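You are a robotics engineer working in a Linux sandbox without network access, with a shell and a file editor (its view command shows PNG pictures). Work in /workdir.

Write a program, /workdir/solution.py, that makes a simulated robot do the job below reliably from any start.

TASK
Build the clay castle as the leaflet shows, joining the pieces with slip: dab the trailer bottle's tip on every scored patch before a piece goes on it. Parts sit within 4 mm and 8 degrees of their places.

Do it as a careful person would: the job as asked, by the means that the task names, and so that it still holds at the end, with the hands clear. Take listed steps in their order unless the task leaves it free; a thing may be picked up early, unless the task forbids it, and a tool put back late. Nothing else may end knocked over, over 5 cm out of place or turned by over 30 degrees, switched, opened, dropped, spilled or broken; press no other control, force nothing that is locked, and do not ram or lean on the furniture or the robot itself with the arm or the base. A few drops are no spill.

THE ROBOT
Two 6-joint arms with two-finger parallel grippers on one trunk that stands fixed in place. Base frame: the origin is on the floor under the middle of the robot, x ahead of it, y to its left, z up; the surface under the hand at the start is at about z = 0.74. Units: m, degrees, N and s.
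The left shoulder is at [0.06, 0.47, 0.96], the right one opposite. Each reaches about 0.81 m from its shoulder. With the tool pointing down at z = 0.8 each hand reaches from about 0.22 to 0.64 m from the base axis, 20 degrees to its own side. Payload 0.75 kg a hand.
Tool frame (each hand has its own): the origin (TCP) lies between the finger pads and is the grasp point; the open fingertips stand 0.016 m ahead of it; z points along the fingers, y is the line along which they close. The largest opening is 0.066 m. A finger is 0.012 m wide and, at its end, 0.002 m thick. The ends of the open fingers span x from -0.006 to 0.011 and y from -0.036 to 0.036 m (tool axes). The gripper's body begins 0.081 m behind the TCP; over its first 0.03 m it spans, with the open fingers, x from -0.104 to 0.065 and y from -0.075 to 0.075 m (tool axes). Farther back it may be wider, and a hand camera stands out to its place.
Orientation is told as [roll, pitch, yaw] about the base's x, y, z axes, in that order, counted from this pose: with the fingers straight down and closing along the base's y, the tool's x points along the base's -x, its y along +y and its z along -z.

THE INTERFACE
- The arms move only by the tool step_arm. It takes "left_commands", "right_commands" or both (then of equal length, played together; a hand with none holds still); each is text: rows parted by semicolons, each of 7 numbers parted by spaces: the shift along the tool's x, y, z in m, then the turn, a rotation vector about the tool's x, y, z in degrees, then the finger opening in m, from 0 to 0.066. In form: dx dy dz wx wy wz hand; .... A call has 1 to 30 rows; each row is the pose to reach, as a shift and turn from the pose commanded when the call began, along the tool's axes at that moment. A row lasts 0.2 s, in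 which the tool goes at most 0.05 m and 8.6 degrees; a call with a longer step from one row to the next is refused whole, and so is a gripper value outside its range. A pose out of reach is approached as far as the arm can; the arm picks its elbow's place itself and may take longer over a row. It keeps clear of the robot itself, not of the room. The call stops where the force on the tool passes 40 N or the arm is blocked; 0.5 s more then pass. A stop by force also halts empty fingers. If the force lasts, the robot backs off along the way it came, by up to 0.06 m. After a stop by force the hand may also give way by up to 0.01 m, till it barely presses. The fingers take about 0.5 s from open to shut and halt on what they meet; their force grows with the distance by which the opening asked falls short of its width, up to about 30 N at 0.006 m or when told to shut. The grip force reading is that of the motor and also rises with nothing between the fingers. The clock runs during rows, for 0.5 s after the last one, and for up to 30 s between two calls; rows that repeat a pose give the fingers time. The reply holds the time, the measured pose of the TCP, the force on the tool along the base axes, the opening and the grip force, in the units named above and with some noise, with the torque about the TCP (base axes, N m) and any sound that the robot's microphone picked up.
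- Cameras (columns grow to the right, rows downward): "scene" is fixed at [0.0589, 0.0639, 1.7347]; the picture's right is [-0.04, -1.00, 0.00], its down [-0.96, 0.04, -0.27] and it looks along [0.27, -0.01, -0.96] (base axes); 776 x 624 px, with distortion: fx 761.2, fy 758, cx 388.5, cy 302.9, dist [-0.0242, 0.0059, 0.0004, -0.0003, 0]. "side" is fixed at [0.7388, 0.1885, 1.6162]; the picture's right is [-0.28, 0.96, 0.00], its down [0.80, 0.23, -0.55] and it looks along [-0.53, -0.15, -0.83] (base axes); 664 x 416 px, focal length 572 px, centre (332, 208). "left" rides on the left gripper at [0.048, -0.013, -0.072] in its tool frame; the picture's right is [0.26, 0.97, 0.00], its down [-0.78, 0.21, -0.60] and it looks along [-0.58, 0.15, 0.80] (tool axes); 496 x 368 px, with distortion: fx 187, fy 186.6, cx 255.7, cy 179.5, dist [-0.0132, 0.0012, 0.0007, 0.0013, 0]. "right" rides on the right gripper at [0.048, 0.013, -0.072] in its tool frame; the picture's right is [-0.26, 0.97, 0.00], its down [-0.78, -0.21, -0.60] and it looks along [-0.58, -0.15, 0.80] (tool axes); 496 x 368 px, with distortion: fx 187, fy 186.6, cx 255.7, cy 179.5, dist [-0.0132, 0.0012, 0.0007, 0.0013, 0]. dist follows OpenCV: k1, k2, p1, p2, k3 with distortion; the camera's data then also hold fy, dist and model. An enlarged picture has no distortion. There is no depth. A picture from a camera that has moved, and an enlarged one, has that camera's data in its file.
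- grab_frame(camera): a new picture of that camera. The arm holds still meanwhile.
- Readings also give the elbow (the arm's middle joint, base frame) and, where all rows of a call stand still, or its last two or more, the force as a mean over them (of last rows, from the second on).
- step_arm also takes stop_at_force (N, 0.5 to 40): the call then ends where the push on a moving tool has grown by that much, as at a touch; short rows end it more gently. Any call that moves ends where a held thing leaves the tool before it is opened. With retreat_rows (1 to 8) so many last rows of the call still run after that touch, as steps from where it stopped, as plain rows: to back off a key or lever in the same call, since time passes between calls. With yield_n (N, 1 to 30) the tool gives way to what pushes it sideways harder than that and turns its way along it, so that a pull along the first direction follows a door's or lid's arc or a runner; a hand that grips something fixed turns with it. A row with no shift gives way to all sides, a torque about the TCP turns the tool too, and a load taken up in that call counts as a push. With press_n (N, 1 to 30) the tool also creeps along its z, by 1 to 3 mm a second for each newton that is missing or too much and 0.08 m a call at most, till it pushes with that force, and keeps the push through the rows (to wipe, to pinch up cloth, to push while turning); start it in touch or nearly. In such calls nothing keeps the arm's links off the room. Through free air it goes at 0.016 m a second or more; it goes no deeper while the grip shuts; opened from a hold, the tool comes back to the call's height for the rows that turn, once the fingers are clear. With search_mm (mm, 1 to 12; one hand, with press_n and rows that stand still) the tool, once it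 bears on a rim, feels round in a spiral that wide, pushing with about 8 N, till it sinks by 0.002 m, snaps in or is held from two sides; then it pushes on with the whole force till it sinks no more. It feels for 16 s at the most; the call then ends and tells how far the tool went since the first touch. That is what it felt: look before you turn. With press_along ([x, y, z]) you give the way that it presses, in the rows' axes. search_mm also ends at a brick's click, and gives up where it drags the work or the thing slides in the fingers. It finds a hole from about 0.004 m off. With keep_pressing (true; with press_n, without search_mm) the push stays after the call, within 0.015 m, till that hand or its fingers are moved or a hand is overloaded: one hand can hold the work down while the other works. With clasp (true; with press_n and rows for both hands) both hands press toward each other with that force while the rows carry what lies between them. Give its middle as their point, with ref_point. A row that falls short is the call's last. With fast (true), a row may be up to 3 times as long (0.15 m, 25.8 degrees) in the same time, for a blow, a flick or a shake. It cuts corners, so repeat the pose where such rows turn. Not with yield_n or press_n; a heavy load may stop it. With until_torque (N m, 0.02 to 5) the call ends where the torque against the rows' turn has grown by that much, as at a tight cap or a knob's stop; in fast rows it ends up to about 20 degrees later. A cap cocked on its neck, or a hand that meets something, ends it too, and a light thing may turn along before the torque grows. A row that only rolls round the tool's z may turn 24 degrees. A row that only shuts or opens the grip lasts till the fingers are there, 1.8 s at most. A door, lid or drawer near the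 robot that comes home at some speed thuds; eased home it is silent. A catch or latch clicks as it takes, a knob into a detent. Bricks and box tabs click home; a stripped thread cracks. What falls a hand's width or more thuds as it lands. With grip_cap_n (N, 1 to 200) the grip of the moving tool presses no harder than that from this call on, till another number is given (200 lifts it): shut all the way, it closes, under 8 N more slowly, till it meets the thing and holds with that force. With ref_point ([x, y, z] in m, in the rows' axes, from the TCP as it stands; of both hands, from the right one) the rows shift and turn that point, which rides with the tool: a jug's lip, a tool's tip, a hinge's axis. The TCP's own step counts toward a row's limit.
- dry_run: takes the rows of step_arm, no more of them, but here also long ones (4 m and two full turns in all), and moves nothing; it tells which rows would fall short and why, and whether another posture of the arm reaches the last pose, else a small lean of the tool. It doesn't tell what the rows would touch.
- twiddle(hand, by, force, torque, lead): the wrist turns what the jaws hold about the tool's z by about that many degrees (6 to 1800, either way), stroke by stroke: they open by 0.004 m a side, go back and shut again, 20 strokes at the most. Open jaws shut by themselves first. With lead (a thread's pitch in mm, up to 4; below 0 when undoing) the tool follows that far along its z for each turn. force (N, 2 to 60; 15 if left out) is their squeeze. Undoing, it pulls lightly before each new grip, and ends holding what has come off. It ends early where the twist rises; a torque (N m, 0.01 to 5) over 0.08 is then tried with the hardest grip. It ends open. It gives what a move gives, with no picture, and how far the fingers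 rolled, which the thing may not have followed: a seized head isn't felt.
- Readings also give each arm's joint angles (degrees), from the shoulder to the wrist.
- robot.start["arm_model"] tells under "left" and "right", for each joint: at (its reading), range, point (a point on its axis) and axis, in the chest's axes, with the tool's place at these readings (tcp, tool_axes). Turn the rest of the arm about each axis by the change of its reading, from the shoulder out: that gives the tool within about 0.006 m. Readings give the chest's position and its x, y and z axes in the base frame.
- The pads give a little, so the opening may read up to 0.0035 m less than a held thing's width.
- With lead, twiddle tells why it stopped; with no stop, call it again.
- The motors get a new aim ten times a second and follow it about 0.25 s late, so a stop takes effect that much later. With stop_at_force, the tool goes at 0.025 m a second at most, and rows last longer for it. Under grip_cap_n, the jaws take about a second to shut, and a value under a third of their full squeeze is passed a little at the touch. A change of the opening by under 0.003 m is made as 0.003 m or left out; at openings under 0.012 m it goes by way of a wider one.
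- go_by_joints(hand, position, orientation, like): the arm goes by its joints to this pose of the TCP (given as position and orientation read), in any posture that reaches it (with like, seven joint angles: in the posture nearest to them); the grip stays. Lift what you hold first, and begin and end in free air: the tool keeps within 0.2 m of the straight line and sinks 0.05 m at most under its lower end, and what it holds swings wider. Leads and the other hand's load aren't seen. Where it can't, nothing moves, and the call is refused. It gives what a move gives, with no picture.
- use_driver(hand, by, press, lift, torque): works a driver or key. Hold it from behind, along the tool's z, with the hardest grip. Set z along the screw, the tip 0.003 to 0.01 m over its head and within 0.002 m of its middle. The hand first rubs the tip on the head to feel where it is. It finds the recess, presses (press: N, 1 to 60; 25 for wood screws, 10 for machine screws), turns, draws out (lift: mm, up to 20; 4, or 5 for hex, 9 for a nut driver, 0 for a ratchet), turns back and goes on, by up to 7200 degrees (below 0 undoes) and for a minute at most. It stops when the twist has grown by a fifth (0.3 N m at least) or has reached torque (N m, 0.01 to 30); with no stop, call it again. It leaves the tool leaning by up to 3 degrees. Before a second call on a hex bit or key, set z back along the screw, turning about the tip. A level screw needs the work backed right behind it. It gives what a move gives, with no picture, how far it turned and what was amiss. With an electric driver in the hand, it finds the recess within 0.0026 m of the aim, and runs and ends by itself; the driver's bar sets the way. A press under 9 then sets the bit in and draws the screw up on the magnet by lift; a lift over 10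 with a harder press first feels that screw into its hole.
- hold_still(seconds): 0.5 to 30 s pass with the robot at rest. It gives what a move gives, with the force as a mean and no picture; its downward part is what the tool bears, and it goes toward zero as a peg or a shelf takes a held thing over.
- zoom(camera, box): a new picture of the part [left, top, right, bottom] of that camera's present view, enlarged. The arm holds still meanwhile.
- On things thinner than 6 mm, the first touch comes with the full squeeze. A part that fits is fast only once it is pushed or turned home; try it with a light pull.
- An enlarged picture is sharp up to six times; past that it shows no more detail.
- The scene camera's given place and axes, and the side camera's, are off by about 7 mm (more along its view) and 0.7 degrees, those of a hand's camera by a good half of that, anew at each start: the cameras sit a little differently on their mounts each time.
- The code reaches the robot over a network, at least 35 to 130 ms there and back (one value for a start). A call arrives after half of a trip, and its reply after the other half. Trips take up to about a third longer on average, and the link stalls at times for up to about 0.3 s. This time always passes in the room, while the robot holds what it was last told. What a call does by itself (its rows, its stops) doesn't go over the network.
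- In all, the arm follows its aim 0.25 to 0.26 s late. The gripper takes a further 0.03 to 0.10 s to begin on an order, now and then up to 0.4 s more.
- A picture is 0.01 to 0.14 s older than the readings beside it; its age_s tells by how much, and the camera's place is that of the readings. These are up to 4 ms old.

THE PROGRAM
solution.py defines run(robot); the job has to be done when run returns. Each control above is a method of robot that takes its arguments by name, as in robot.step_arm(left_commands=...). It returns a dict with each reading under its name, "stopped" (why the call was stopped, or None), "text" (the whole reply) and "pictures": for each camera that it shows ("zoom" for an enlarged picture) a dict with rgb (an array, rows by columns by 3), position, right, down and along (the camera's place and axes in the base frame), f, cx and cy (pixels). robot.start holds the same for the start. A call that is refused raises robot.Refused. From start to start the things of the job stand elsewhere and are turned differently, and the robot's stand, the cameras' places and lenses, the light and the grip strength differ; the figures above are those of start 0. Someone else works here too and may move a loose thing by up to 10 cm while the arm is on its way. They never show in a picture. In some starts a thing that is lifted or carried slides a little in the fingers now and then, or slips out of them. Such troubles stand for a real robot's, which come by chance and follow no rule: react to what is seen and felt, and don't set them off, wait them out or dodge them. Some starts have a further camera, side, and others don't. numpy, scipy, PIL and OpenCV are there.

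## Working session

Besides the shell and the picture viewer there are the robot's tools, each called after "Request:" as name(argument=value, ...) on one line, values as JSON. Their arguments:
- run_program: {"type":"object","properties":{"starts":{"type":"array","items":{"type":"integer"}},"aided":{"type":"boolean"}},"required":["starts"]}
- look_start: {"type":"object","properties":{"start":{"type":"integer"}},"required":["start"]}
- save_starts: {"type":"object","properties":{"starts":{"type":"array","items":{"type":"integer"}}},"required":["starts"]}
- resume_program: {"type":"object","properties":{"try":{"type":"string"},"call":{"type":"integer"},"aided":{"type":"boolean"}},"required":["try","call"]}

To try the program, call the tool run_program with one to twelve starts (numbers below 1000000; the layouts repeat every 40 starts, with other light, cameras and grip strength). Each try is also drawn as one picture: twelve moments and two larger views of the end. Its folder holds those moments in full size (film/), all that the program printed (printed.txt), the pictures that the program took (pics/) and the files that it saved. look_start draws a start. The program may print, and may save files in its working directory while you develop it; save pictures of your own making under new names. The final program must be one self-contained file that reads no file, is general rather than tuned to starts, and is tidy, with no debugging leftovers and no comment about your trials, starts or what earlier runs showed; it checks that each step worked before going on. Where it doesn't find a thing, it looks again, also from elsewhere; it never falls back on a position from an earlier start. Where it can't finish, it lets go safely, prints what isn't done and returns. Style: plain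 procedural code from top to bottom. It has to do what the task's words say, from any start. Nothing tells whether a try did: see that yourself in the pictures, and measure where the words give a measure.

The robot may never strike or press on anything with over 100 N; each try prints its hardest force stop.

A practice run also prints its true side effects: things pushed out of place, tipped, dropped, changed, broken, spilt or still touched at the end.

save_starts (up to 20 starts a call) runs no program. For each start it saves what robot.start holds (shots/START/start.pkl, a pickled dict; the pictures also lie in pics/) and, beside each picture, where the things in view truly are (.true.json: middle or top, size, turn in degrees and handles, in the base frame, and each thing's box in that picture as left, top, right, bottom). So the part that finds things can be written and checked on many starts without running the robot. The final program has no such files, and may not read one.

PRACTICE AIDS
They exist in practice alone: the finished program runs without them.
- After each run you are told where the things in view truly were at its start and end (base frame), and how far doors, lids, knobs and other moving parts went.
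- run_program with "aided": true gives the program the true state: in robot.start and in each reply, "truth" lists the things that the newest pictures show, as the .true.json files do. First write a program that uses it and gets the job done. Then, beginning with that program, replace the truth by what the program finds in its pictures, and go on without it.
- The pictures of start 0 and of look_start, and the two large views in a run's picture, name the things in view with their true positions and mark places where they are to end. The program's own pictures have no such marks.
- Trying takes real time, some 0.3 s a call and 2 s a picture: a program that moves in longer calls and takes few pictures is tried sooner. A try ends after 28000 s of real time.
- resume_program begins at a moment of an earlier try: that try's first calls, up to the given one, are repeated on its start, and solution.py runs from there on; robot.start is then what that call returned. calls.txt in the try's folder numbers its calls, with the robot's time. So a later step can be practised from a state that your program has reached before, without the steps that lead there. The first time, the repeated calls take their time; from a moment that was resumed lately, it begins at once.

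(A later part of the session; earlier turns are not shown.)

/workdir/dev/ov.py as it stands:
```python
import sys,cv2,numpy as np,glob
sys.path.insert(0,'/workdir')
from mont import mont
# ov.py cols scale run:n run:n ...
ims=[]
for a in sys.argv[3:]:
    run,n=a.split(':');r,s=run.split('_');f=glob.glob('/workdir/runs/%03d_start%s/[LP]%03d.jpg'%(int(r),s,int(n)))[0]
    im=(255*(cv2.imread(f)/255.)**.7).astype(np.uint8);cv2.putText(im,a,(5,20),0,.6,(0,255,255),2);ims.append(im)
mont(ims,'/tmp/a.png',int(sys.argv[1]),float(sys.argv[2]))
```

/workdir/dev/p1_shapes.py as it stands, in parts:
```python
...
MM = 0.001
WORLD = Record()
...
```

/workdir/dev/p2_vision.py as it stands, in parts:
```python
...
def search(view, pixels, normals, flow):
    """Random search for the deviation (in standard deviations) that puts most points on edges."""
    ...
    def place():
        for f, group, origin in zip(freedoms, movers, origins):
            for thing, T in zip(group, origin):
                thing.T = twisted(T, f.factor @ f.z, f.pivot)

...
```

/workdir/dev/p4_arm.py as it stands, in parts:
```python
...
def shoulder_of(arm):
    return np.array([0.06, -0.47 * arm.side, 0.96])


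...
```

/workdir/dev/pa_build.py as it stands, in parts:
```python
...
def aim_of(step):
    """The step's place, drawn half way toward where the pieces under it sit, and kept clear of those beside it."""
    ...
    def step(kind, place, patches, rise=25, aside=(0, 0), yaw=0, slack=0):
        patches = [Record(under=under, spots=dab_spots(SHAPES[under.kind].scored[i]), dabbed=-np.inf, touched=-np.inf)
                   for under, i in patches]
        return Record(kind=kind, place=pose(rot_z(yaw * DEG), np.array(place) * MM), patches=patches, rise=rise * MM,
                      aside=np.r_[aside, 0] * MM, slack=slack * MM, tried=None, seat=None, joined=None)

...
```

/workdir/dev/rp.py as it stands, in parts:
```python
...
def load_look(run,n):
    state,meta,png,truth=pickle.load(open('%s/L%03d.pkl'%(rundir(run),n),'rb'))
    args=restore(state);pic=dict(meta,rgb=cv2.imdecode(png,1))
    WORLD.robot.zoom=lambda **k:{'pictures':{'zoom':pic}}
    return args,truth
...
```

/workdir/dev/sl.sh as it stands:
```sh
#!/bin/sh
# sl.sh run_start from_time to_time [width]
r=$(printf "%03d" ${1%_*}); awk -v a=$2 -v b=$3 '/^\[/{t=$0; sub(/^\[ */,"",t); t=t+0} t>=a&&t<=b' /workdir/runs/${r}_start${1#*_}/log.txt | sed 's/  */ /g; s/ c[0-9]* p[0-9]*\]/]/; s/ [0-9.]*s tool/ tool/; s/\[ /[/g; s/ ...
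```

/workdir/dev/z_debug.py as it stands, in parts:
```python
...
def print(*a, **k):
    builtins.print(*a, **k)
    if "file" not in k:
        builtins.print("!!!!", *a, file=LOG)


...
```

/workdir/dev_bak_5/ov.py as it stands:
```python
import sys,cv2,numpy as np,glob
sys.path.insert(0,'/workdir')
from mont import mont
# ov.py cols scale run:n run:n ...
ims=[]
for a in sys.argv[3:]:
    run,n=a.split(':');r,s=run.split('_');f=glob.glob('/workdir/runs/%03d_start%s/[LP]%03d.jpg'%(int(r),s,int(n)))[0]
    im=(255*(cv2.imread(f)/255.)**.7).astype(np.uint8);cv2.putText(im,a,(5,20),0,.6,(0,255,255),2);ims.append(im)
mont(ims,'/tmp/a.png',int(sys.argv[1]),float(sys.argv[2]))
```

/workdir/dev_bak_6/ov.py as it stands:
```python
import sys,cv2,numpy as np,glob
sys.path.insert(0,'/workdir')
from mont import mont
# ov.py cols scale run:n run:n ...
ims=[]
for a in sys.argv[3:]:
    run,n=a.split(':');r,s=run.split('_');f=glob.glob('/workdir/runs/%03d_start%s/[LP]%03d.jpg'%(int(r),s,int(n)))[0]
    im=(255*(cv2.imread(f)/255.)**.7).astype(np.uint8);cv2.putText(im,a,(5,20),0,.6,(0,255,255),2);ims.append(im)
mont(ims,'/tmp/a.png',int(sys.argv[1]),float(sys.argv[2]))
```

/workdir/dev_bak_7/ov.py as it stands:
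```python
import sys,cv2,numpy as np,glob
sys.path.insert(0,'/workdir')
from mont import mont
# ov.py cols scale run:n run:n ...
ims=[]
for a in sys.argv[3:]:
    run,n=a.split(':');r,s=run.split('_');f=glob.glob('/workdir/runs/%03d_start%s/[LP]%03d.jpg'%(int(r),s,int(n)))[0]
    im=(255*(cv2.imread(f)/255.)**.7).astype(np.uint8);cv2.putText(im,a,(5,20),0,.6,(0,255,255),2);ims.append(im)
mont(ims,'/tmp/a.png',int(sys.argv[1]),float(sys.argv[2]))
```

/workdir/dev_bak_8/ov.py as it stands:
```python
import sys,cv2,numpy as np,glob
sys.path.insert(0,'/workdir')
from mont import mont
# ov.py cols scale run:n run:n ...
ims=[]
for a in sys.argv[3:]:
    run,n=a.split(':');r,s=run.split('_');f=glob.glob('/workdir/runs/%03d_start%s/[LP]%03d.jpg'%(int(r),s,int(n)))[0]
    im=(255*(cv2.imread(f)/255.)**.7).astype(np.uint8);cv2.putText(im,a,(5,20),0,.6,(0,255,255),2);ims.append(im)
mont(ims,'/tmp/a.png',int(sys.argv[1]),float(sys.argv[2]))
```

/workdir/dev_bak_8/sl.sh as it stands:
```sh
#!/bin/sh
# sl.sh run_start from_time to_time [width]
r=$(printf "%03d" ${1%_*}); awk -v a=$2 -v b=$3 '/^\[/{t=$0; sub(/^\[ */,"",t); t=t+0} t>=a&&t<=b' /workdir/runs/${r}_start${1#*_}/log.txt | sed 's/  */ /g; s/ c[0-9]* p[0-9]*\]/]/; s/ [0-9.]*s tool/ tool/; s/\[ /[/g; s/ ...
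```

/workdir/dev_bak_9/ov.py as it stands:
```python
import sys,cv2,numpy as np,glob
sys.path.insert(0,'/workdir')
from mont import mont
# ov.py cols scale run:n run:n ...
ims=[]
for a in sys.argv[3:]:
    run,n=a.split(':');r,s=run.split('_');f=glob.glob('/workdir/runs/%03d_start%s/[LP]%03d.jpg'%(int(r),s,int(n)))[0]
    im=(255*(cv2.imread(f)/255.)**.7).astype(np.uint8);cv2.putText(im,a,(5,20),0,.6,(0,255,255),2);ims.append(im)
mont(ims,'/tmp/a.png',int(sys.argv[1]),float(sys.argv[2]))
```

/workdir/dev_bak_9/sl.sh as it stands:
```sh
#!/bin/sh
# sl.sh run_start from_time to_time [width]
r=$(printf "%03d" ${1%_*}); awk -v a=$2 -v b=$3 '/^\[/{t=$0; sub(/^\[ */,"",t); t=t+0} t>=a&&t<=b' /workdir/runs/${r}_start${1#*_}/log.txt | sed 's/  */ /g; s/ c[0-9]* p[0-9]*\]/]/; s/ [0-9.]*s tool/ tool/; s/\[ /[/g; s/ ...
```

```bash
cd /workdir/dev; f() { sh sl.sh $1 $2 $3 185 | grep -v "touch_down ->\|measure_castle" | sed 's/tool\[[^]]*\]\[[^]]*\]//'; echo; }; f 54_4047 241 256; f 54_4047 425 454; f 54_4050 552 575; f 54_4054 455 477
```

```text
[243] miss [0.3 0.2 0.7][0.1 -0.3 -0.] F [1.8, -1.5, 0.8]
[243] L39 l q1.10 h0.67/0.64  held(283)[-0.4 0.2 -0.4][-0.1 0.5 -0.3] true-mine [0.7 0.1 0.9]
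[246] touch miss [0.8 0.2 3.4][-0.2 0.1 0.1] F [0.7, 0.8, 3.8]
[248] fingers 33.6 -> 33.1
[251] L40 l q0.79 h  window wall(142,0.91,0.51)[1. 1. 0.][0. 0.1 -0.2] floor(174,0.99,0.90)[-0.4 -0.1 0.][0 0. 0.] true-mine [-0.1 0.7 0.7]
[251] SEAT window wall off [-1.5 2.2] true-mine [-0.2 0.6 0.7]
[251] take_in window wall age [122]
[253] L41 l q0.82 h  floor(315,0.84,0.78)[0.1 -0.1 0.][0 0. 0.]
[253] seats true-mine win -0.5 -0.3
[253] pick short wall left tilt 30 at [403. 61.1 748.] cost 2.0 

[425] fingers 62.4 -> 62.7
[427] pick roof right tilt 0 at [437.1 -234.2 748.] cost 2.3 
[432] miss [-0.9 -0.4 1.][0.3 0.1 0.2] F [0.3, 0.0, 3.0]
[432] L73 r q0.83 h  roof(440,0.85,0.73)[0.7 0.4 -0.][0 0 0.2]
[435] miss [-0.3 -0.5 0.7][-0.1 0.2 0.1] F [0.7, 0.2, 1.6]
[436] fingers 0.0 -> 57.4
[438] bring_to_castle roof
[441] L74 r q0.74 h0.78  floor(38,0.91,0.49)[0.7 -2.5 0.][0 0. -0.3] held(539)[-0.1 -0.3 0.2][0.2 -0.1 -0.] true-mine [0.2 -3.5 1.6]
[443] miss [-0.4 0.4 -0.9][-0.3 -0.1 -0.1] F [-0.5, -1.1, 0.4]
[443] L75 r q h0.79  held(540)[0 0.1 0.][-0.1 0 -0.] true-mine [0.4 -2.6 1.5]
[446] miss [0.1 0.1 0.8][0.4 0 -0.] F [1.4, 0.2, 1.7]
[446] L76 r q h0.79  held(540)[0. 0 0.][0.1 0 0.] true-mine [0.8 -3.4 0.8]
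[448] touch miss [1. -0.1 1.9][0.2 0.2 -0.1] F [4.6, 4.0, 9.4]
[450] fingers 66.0 -> 66.1
[453] L77 r q0.78 h  roof(367,0.80,0.73)[0.3 -1.3 -0.1][0. 0. -0.] floor(312,0.80,0.74)[-0.3 2.2 0.1][0 0 0.2] true-mine [0.6 0.4 1.7]
[453] SEAT roof off [3.4 1.9] true-mine [0.7 0.4 1.7]
[453] take_in roof age [63, 46]

[552] bring_to_castle roof
[560] L84 r q0.80 h0.67/0.68  floor(209,0.82,0.70)[-0.3 0.4 0.][0 0. 0.2] held(644)[-0.2 -0.1 -0.2][-0.5 0.1 0.1] true-mine [0. 0.6 0.7]
[563] miss [0.6 -0.7 -1.3][-0.4 0.4 -0.5] F [1.0, 0.3, 0.7]
[563] L85 r q0.99 h0.63/0.62  held(646)[0 0 -0.1][0.1 0 -0.1] true-mine [-0.2 0.7 1.4]
[566] miss [-1.4 -1. -0.4][0 0.1 -0.2] F [1.4, 1.2, 1.3]
[566] L86 r q1.06 h0.70  held(645)[-0.1 -0.1 0.3][0.2 -0.5 -0.1] true-mine [-0.5 0 1.1]
[569] touch miss [-0.8 -1.7 2.3][0.1 0.1 0.1] F [-4.9, -4.2, 4.7]
[571] fingers 66.0 -> 66.0
[574] L87 r q0.72 h  roof(426,0.74,0.63)[0.1 0.5 -0.1][0 0. 0.1] floor(292,0.87,0.73)[0.2 -0.1 0.1][0. 0. -0.3] true-mine [-0.3 -0.5 1.6]
[574] SEAT roof off [1.6 -2.] true-mine [-0.3 -0.5 1.7]
[574] take_in roof age [92, 74]

[455] miss [0.5 0 0.8][0 -0.1 -0.1] F [1.6, 0.4, 1.6]
[456] fingers 0.0 -> 57.1
[458] bring_to_castle roof
[461] L73 r q0.80 h0.70/0.71  floor(204,0.82,0.73)[0.1 -0.8 -0.][-0.1 0 -0.1] held(644)[0.1 -0.1 -0.6][-0.4 0. -0.1] true-mine [0.7 0.9 1.1]
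[463] miss [0.2 -2. -4.4][-0.9 0.1 -0.6] F [-0.4, -0.8, 1.5]
[463] L74 r q1.03 h0.71  held(643)[0.1 0.1 0.1][-0.1 -0.2 -0.1] true-mine [0 0.7 1.1]
[466] miss [0.2 1.2 2.1][0.2 -0.2 0.1] F [1.3, -0.2, 0.2]
[466] L75 r q1.03 h0.68/0.65  held(642)[-0.1 0 0.][-0.2 0. 0.1] true-mine [0.2 0.3 1.5]
[469] miss [-0.6 0.4 0.6][0 0.1 0.2] F [-0.5, -0.4, 0.4]
[469] L76 r q1.04 h0.69/0.70  held(643)[0.1 0. 0.][0 0.1 0.] true-mine [0. 0.1 0.6]
[471] touch miss [1.9 -0.4 3.5][0.3 -0.2 -0.] F [0.8, -1.8, 4.5]
[473] fingers 66.0 -> 66.0
[476] L77 r q0.73 h  roof(414,0.75,0.60)[0.3 0.4 -0.1][0. 0.1 -0.1] floor(297,0.81,0.70)[0.1 0.1 0.1][0. 0. 0.3] true-mine [0.5 -0.1 0.7]
[476] SEAT roof off [0.3 2.] true-mine [0.8 -0.3 0.7]
[476] take_in roof age [68, 50]
```

```bash
cd /workdir/dev; python3 ov.py 3 0.7 54_4047:74 54_4047:76 54_4050:84 2>&1 | tail -1; python3 - <<'E'
import re,glob,numpy as np
R={}
for f in sorted(glob.glob('../runs/0[45]*_*/log.txt')):
    if not f.split('/')[2][:3] in ('040','041','047','048','050','051','052','054'): continue
    kind=None
    for l in open(f):
        m=re.search(r'\] (?:join|set_on_castle|bring_to_castle) (.*)',l)
        if m: kind=m[1].strip();continue
        m=re.search(r'floor\((\d+),([\d.]+),([\d.]+)\)\[(.*?)\].*held.*true-mine \[(.*?)\]',l)
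        if m and kind: R.setdefault(kind,[]).append((int(m[1]),float(m[2]),float(m[3]),np.linalg.norm(np.array(m[4].split(),float)),np.linalg.norm(np.array(m[5].split(),float)[:2])))
        if ' L' in l: kind=None
A=np.array(sum(R.values(),[]));A=A[A[:,4]<6]
for lo,hi in ((0,50),(50,90),(90,150),(150,250),(250,999)):
    s=(A[:,0]>=lo)&(A[:,0]<hi);print(lo,hi,s.sum(),'shift',np.percentile(A[s,3],[50,90,100]).round(1),'err',np.percentile(A[s,4],[50,90,100]).round(1))
for k,v in R.items(): v=np.array(v);print(k,np.percentile(v[:,0],[0,10,25,50]),'err',np.percentile(v[:,4],[50,90]).round(1))
s=A[:,3]>1.6;print(A[s].round(1).tolist())
E
```

```text
0 50 17 shift [0.  0.3 2.6] err [0.7 1.8 3.5]
50 90 18 shift [0.4 0.6 0.7] err [0.7 1.7 5.4]
90 150 46 shift [0.4 0.9 1.2] err [0.8 1.4 4.3]
150 250 107 shift [0.4 0.9 2.8] err [0.9 1.7 2.8]
250 999 245 shift [0.4 0.7 9.7] err [0.8 1.5 3.8]
window wall [ 49.   68.4  85.  109.5] err [0.7 1.6]
short wall [ 75.  134.5 231.5 323. ] err [1.  1.9]
gate wall [146. 198. 244. 282.] err [0.9 1.9]
roof [  8.    8.   25.  136.5] err [0.7 1.4]
turret [226.  261.6 326.  405. ] err [0.8 1.4]
spire [219.   292.1  351.25 396.5 ] err [0.8 1.2]
tower [ 97.  160.4 184.  206.5] err [0.9 1.9]
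cone [198. 255. 310. 342.] err [0.8 1.6]
[[297.0, 0.5, 0.4, 9.7, 3.0], [282.0, 0.5, 0.5, 8.6, 3.8], [38.0, 0.9, 0.5, 2.6, 3.5], [320.0, 0.8, 0.7, 1.9, 1.2], [237.0, 0.7, 0.5, 1.9, 0.9], [173.0, 0.8, 0.6, 2.8, 0.9]]
```

View /tmp/a.png

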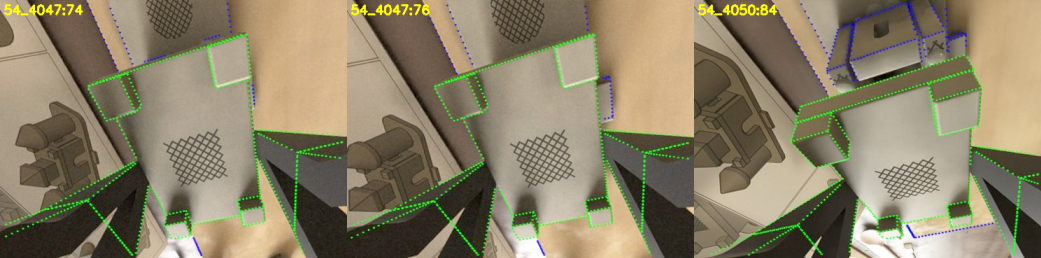

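```bash
cd /workdir/dev; f() { sh sl.sh $1 $2 $3 215 | grep -v "touch_down ->\|measure_castle" | sed 's/tool\[\([^]]*\)\]\[[^]]*\]/t[\1]/'; echo; }; f 54_4072 368 403; grep -h "SEAT short" ../runs/054_*/log.txt | sed 's/.*off//; s/true-mine.*//' | tr -d '\n' | sed 's/  */ /g'
```

```text
[371] miss [1.1 0.2 1.4][0.2 -0.4 0.2] F [1.6, 0.2, 1.4]
[371] L52 r q0.53 h t[0.4 0.5 0.2] short wall(220,0.80,0.28)[-0.3 1.3 -0.][0 0 -0.3]
[374] miss [0.4 -0.1 -0.1][0.2 -0.1 -0.2] F [1.2, 0.3, 2.4]
[375] fingers 0.0 -> 9.3
[376] bring_to_castle short wall
[385] L53 r q0.98 h0.73 t[0.2 -0.4 0.1] floor(88,1.00,0.79)[0.4 0.1 0.][0.1 0.1 -0.1] held(180)[-0.3 -0.1 -0.1][0.1 -0.2 -0.2] true-mine [0.3 0.6 -0.2]
[388] miss [0.2 -0.4 -7.7][-1. 0.7 -0.2] F [1.9, 0.9, 1.7]
[388] L54 r q1.04 h0.75 t[-0.3 0 -0.] held(184)[0 -0.1 0.][0. -0.1 -0.] true-mine [0.4 0.3 -0.8]
[390] miss [-0.3 -0.4 0.7][0. 0.1 0.1] F [-7.8, -4.3, 0.3]
[390] L55 r q1.05 h0.76 t[-0.1 -0.2 -0.1] held(184)[0. 0 0.1][0. 0.1 -0.] true-mine [0.3 -0.3 -0.]
[394] miss [-1.6 -1.2 -0.1][-0.2 0 -0.1] F [-1.9, -2.3, 2.0]
[394] L56 r q0.95 h t[0.2 -0.3 -0.4] held(184)[0. 0. 0.][0. 0. 0.] true-mine [-0.2 0.6 0.2]
[396] touch miss [0.7 0. 2.6][0 -0.2 -0.1] F [-8.0, -6.1, 3.4]
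[398] fingers 27.6 -> 27.3
[398] L57 r q0.59 h t[-0.1 -0.2 -0.1] short wall(63,0.81,0.31)[1.1 0.7 0.][0 -0.1 0.2] floor(240,0.71,0.68)[0.2 -0.4 -0.][-0.1 0.2 0.4] true-mine [0.7 -0.2 0.6]
[402] L58 r q0.75 h t[0.3 0.4 -0.2] short wall(92,0.87,0.69)[0 -0.1 -0.][0 0 -1.4] floor(503,0.77,0.72)[-0.3 0 0.][-0.1 0 -0.5] true-mine [0.4 -0.1 0.6]
[402] SEAT short wall off [-3.2 -1.] true-mine [0.5 -0.3 0.6]
[402] set_anew short wall False
[402] pick short wall right tilt 40 at [554.4 -28.2 758.2] cost 5.8 AGAIN

 [-0.7 1.1] [-1.5 1.3] [-0.6 0.7] [-1.8 -1.2] [-0.7 0.2] [ 0.8 -1.4] [-0.5 -0.3] [-0.6 1.2] [0.9 0.9] [-2.6 0.6] [ 0.9 -1.7] [0.4 0.1] [-1. 0.5] [-0.3 -0.6] [ 0.1 -0.1] [0.6 1.3] [-3.2 -1. ] [0.9 0.5] 
```

```bash
cd /workdir/dev; cat > dragstat.py <<'E'
exec(open('/workdir/dev/rp.py').read())
import re
np.set_printoptions(precision=1,suppress=True,linewidth=170)
rows=[]
for f in sorted(sum([glob.glob(f'/workdir/runs/{r}_*/log.txt') for r in sys.argv[1:]],[])):
    run=f.split('/')[3];kind=None;st=0
    for l in open(f):
        m=re.search(r'\] (?:set_on_castle|bring_to_castle) (.*)',l)
        if m: kind=m[1].strip();st=1;nt=0
        m=re.search(r'settle touch miss \[(.*?)\]\[(.*?)\] F \[(.*?)\]',l)
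        if m and st==1: miss=np.array(m[1].split(),float);F=np.array(m[3].split(','),float);nt+=1
        if st==1 and 'fingers' in l: st=2
        if 'recover' in l: st=0
        m=re.search(r'\] L(\d+) ',l)
        if m and st==2:
            (arm,focus,*_),truth=load_look(run,int(m[1]));step=[s for r in WORLD.rounds for s in r if s.joined is None][0]
            rel=(focus[0].T-WORLD.floor.T@aim_of(step))[:2,3]/MM;st=3;R=WORLD.floor.T[:2,:2];aim=aim_of(step)[:2,3]-step.place[:2,3]
            out=(WORLD.floor.T[:3,3]-shoulder_of(arm))[:2];out/=np.linalg.norm(out);Q=np.array([out,[-out[1]*arm.side,out[0]*arm.side]])
        m=re.search(r'SEAT .* off \[(.*?)\]',l)
        if m and st==3:
            seat=R@(np.array(m[1].split(),float)-aim/MM);st=0
            if nt==1: rows.append((kind,run,Q@miss[:2],Q@rel,Q@seat,Q@F[:2],miss[2]))
M,Rl,S,F=(np.array([r[i] for r in rows]) for i in (2,3,4,5))
print(len(rows))
for n,X in (('touch',M),('at release',Rl),('release-touch',Rl-M),('seat',S),('seat-release',S-Rl)): print(n,X.mean(0).round(2).tolist(),X.std(0).round(2).tolist())
print('corr drag~F',np.corrcoef((Rl-M)[:,0],F[:,0])[0,1],'~miss',np.corrcoef((Rl-M)[:,0],M[:,0])[0,1])
for k in sorted({r[0] for r in rows}):
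    s=np.array([r[0]==k for r in rows]);print(k,s.sum(),(S-Rl)[s].mean(0),(S-Rl)[s].std(0))
for r in sorted(rows,key=lambda r:-np.linalg.norm(r[4]))[:8]: print(*r)
E
python3 dragstat.py 054
```

```text
83
touch [0.39, -0.13] [0.63, 0.71]
at release [0.16, -0.07] [0.8, 0.73]
release-touch [-0.23, 0.07] [0.33, 0.22]
seat [0.03, -0.1] [1.0, 0.88]
seat-release [-0.13, -0.03] [0.67, 0.63]
corr drag~F 0.16417140917525483 ~miss 0.3322848613529426
cone 15 [-0.  0.] [0.4 0.5]
gate wall 8 [-0.5 -0. ] [0.8 0.4]
roof 9 [ 0.  -0.2] [0.8 1. ]
short wall 12 [-0.   0.1] [0.8 0.7]
spire 7 [-0.1 -0.1] [0.4 0.3]
tower 16 [0.  0.1] [0.7 0.3]
turret 7 [-0.6 -0.2] [0.7 0.5]
window wall 9 [-0.2 -0.1] [0.5 0.9]
roof 054_start4047 [ 0.6 -0.8] [ 0.2 -0.7] [-1.9 -3.4] [ 6.1 -0.7] 1.9
short wall 054_start4072 [ 0.5 -0.5] [ 1.5 -1.3] [ 3.1 -1.2] [-10.    1.2] 2.6
window wall 054_start4047 [ 0.3 -0.8] [ 0.2 -0.6] [ 0.1 -2.7] [-0.2 -1. ] 3.4
short wall 054_start4049 [0.5 0.9] [0.6 1.2] [-0.1  2.2] [ 0.4 -0.2] 2.1
spire 054_start4068 [-1.1 -0.7] [-1.9 -0.6] [-2.  -0.6] [-9.5 -0.8] 1.4
short wall 054_start4047 [ 1.7 -0.5] [ 2.1 -0.4] [2. 0.] [-0.1 -0.8] 2.2
turret 054_start4072 [-0.8 -0.2] [-1.4  0. ] [-1.9  0.6] [-11.1  -1.5] 2.0
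short wall 054_start4060 [ 0.5 -0.2] [ 0.5 -0.5] [ 1.9 -0.3] [ 2.7 -1.4] 2.4
```

```bash
cd /workdir; ls dev | head -80; wc -l dev/p[0-9a]_*.py; cat build.sh; ls runs | tail -3
```

```text
ages.py
bare.py
cams.pkl
carrystat.py
claytest.py
dabpics.py
data.py
dbg.py
dettest.py
dragstat.py
drops.py
dropstat.py
droptest.py
e1.py
e10.py
e2.py
e3.py
e4.py
e5.py
e6.py
e7.py
e8.py
e9.py
ed.py
floormove.py
floortrace.py
full0.pkl
hbshow.py
heldbench.py
heldjumps.py
heldpic.py
heldstat.py
heldtry.py
joinerr.py
joinstat.py
k0.py
lk.py
mock.py
moved.py
ov.py
p1_shapes.py
p2_vision.py
p3_survey.py
p4_arm.py
p5_identify.py
p6_travel.py
p7_look.py
p8_locate.py
p9_route.py
pa_build.py
plans.py
raw.py
refine.py
relstat.py
rp.py
score.py
seats.py
seats2.py
seatstat.py
sl.sh
tooltrace.py
touchstat.py
x1.py
x10.py
x2.py
x3.py
x4.py
x5.py
x6.py
x7.py
x8.py
x9.py
z_debug.py
z_resume.py
   248 dev/p1_shapes.py
   268 dev/p2_vision.py
   263 dev/p3_survey.py
   188 dev/p4_arm.py
    82 dev/p5_identify.py
   136 dev/p6_travel.py
   225 dev/p7_look.py
   178 dev/p8_locate.py
   208 dev/p9_route.py
   722 dev/pa_build.py
  2518 total
#!/bin/sh
# build.sh [dev part...] : concatenate the parts into solution.py
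cd /workdir; cat dev/p[0-9a]_*.py "$@" > solution.py; python3 -m py_compile solution.py && wc -l solution.py
054_start4066
054_start4068
054_start4072
```

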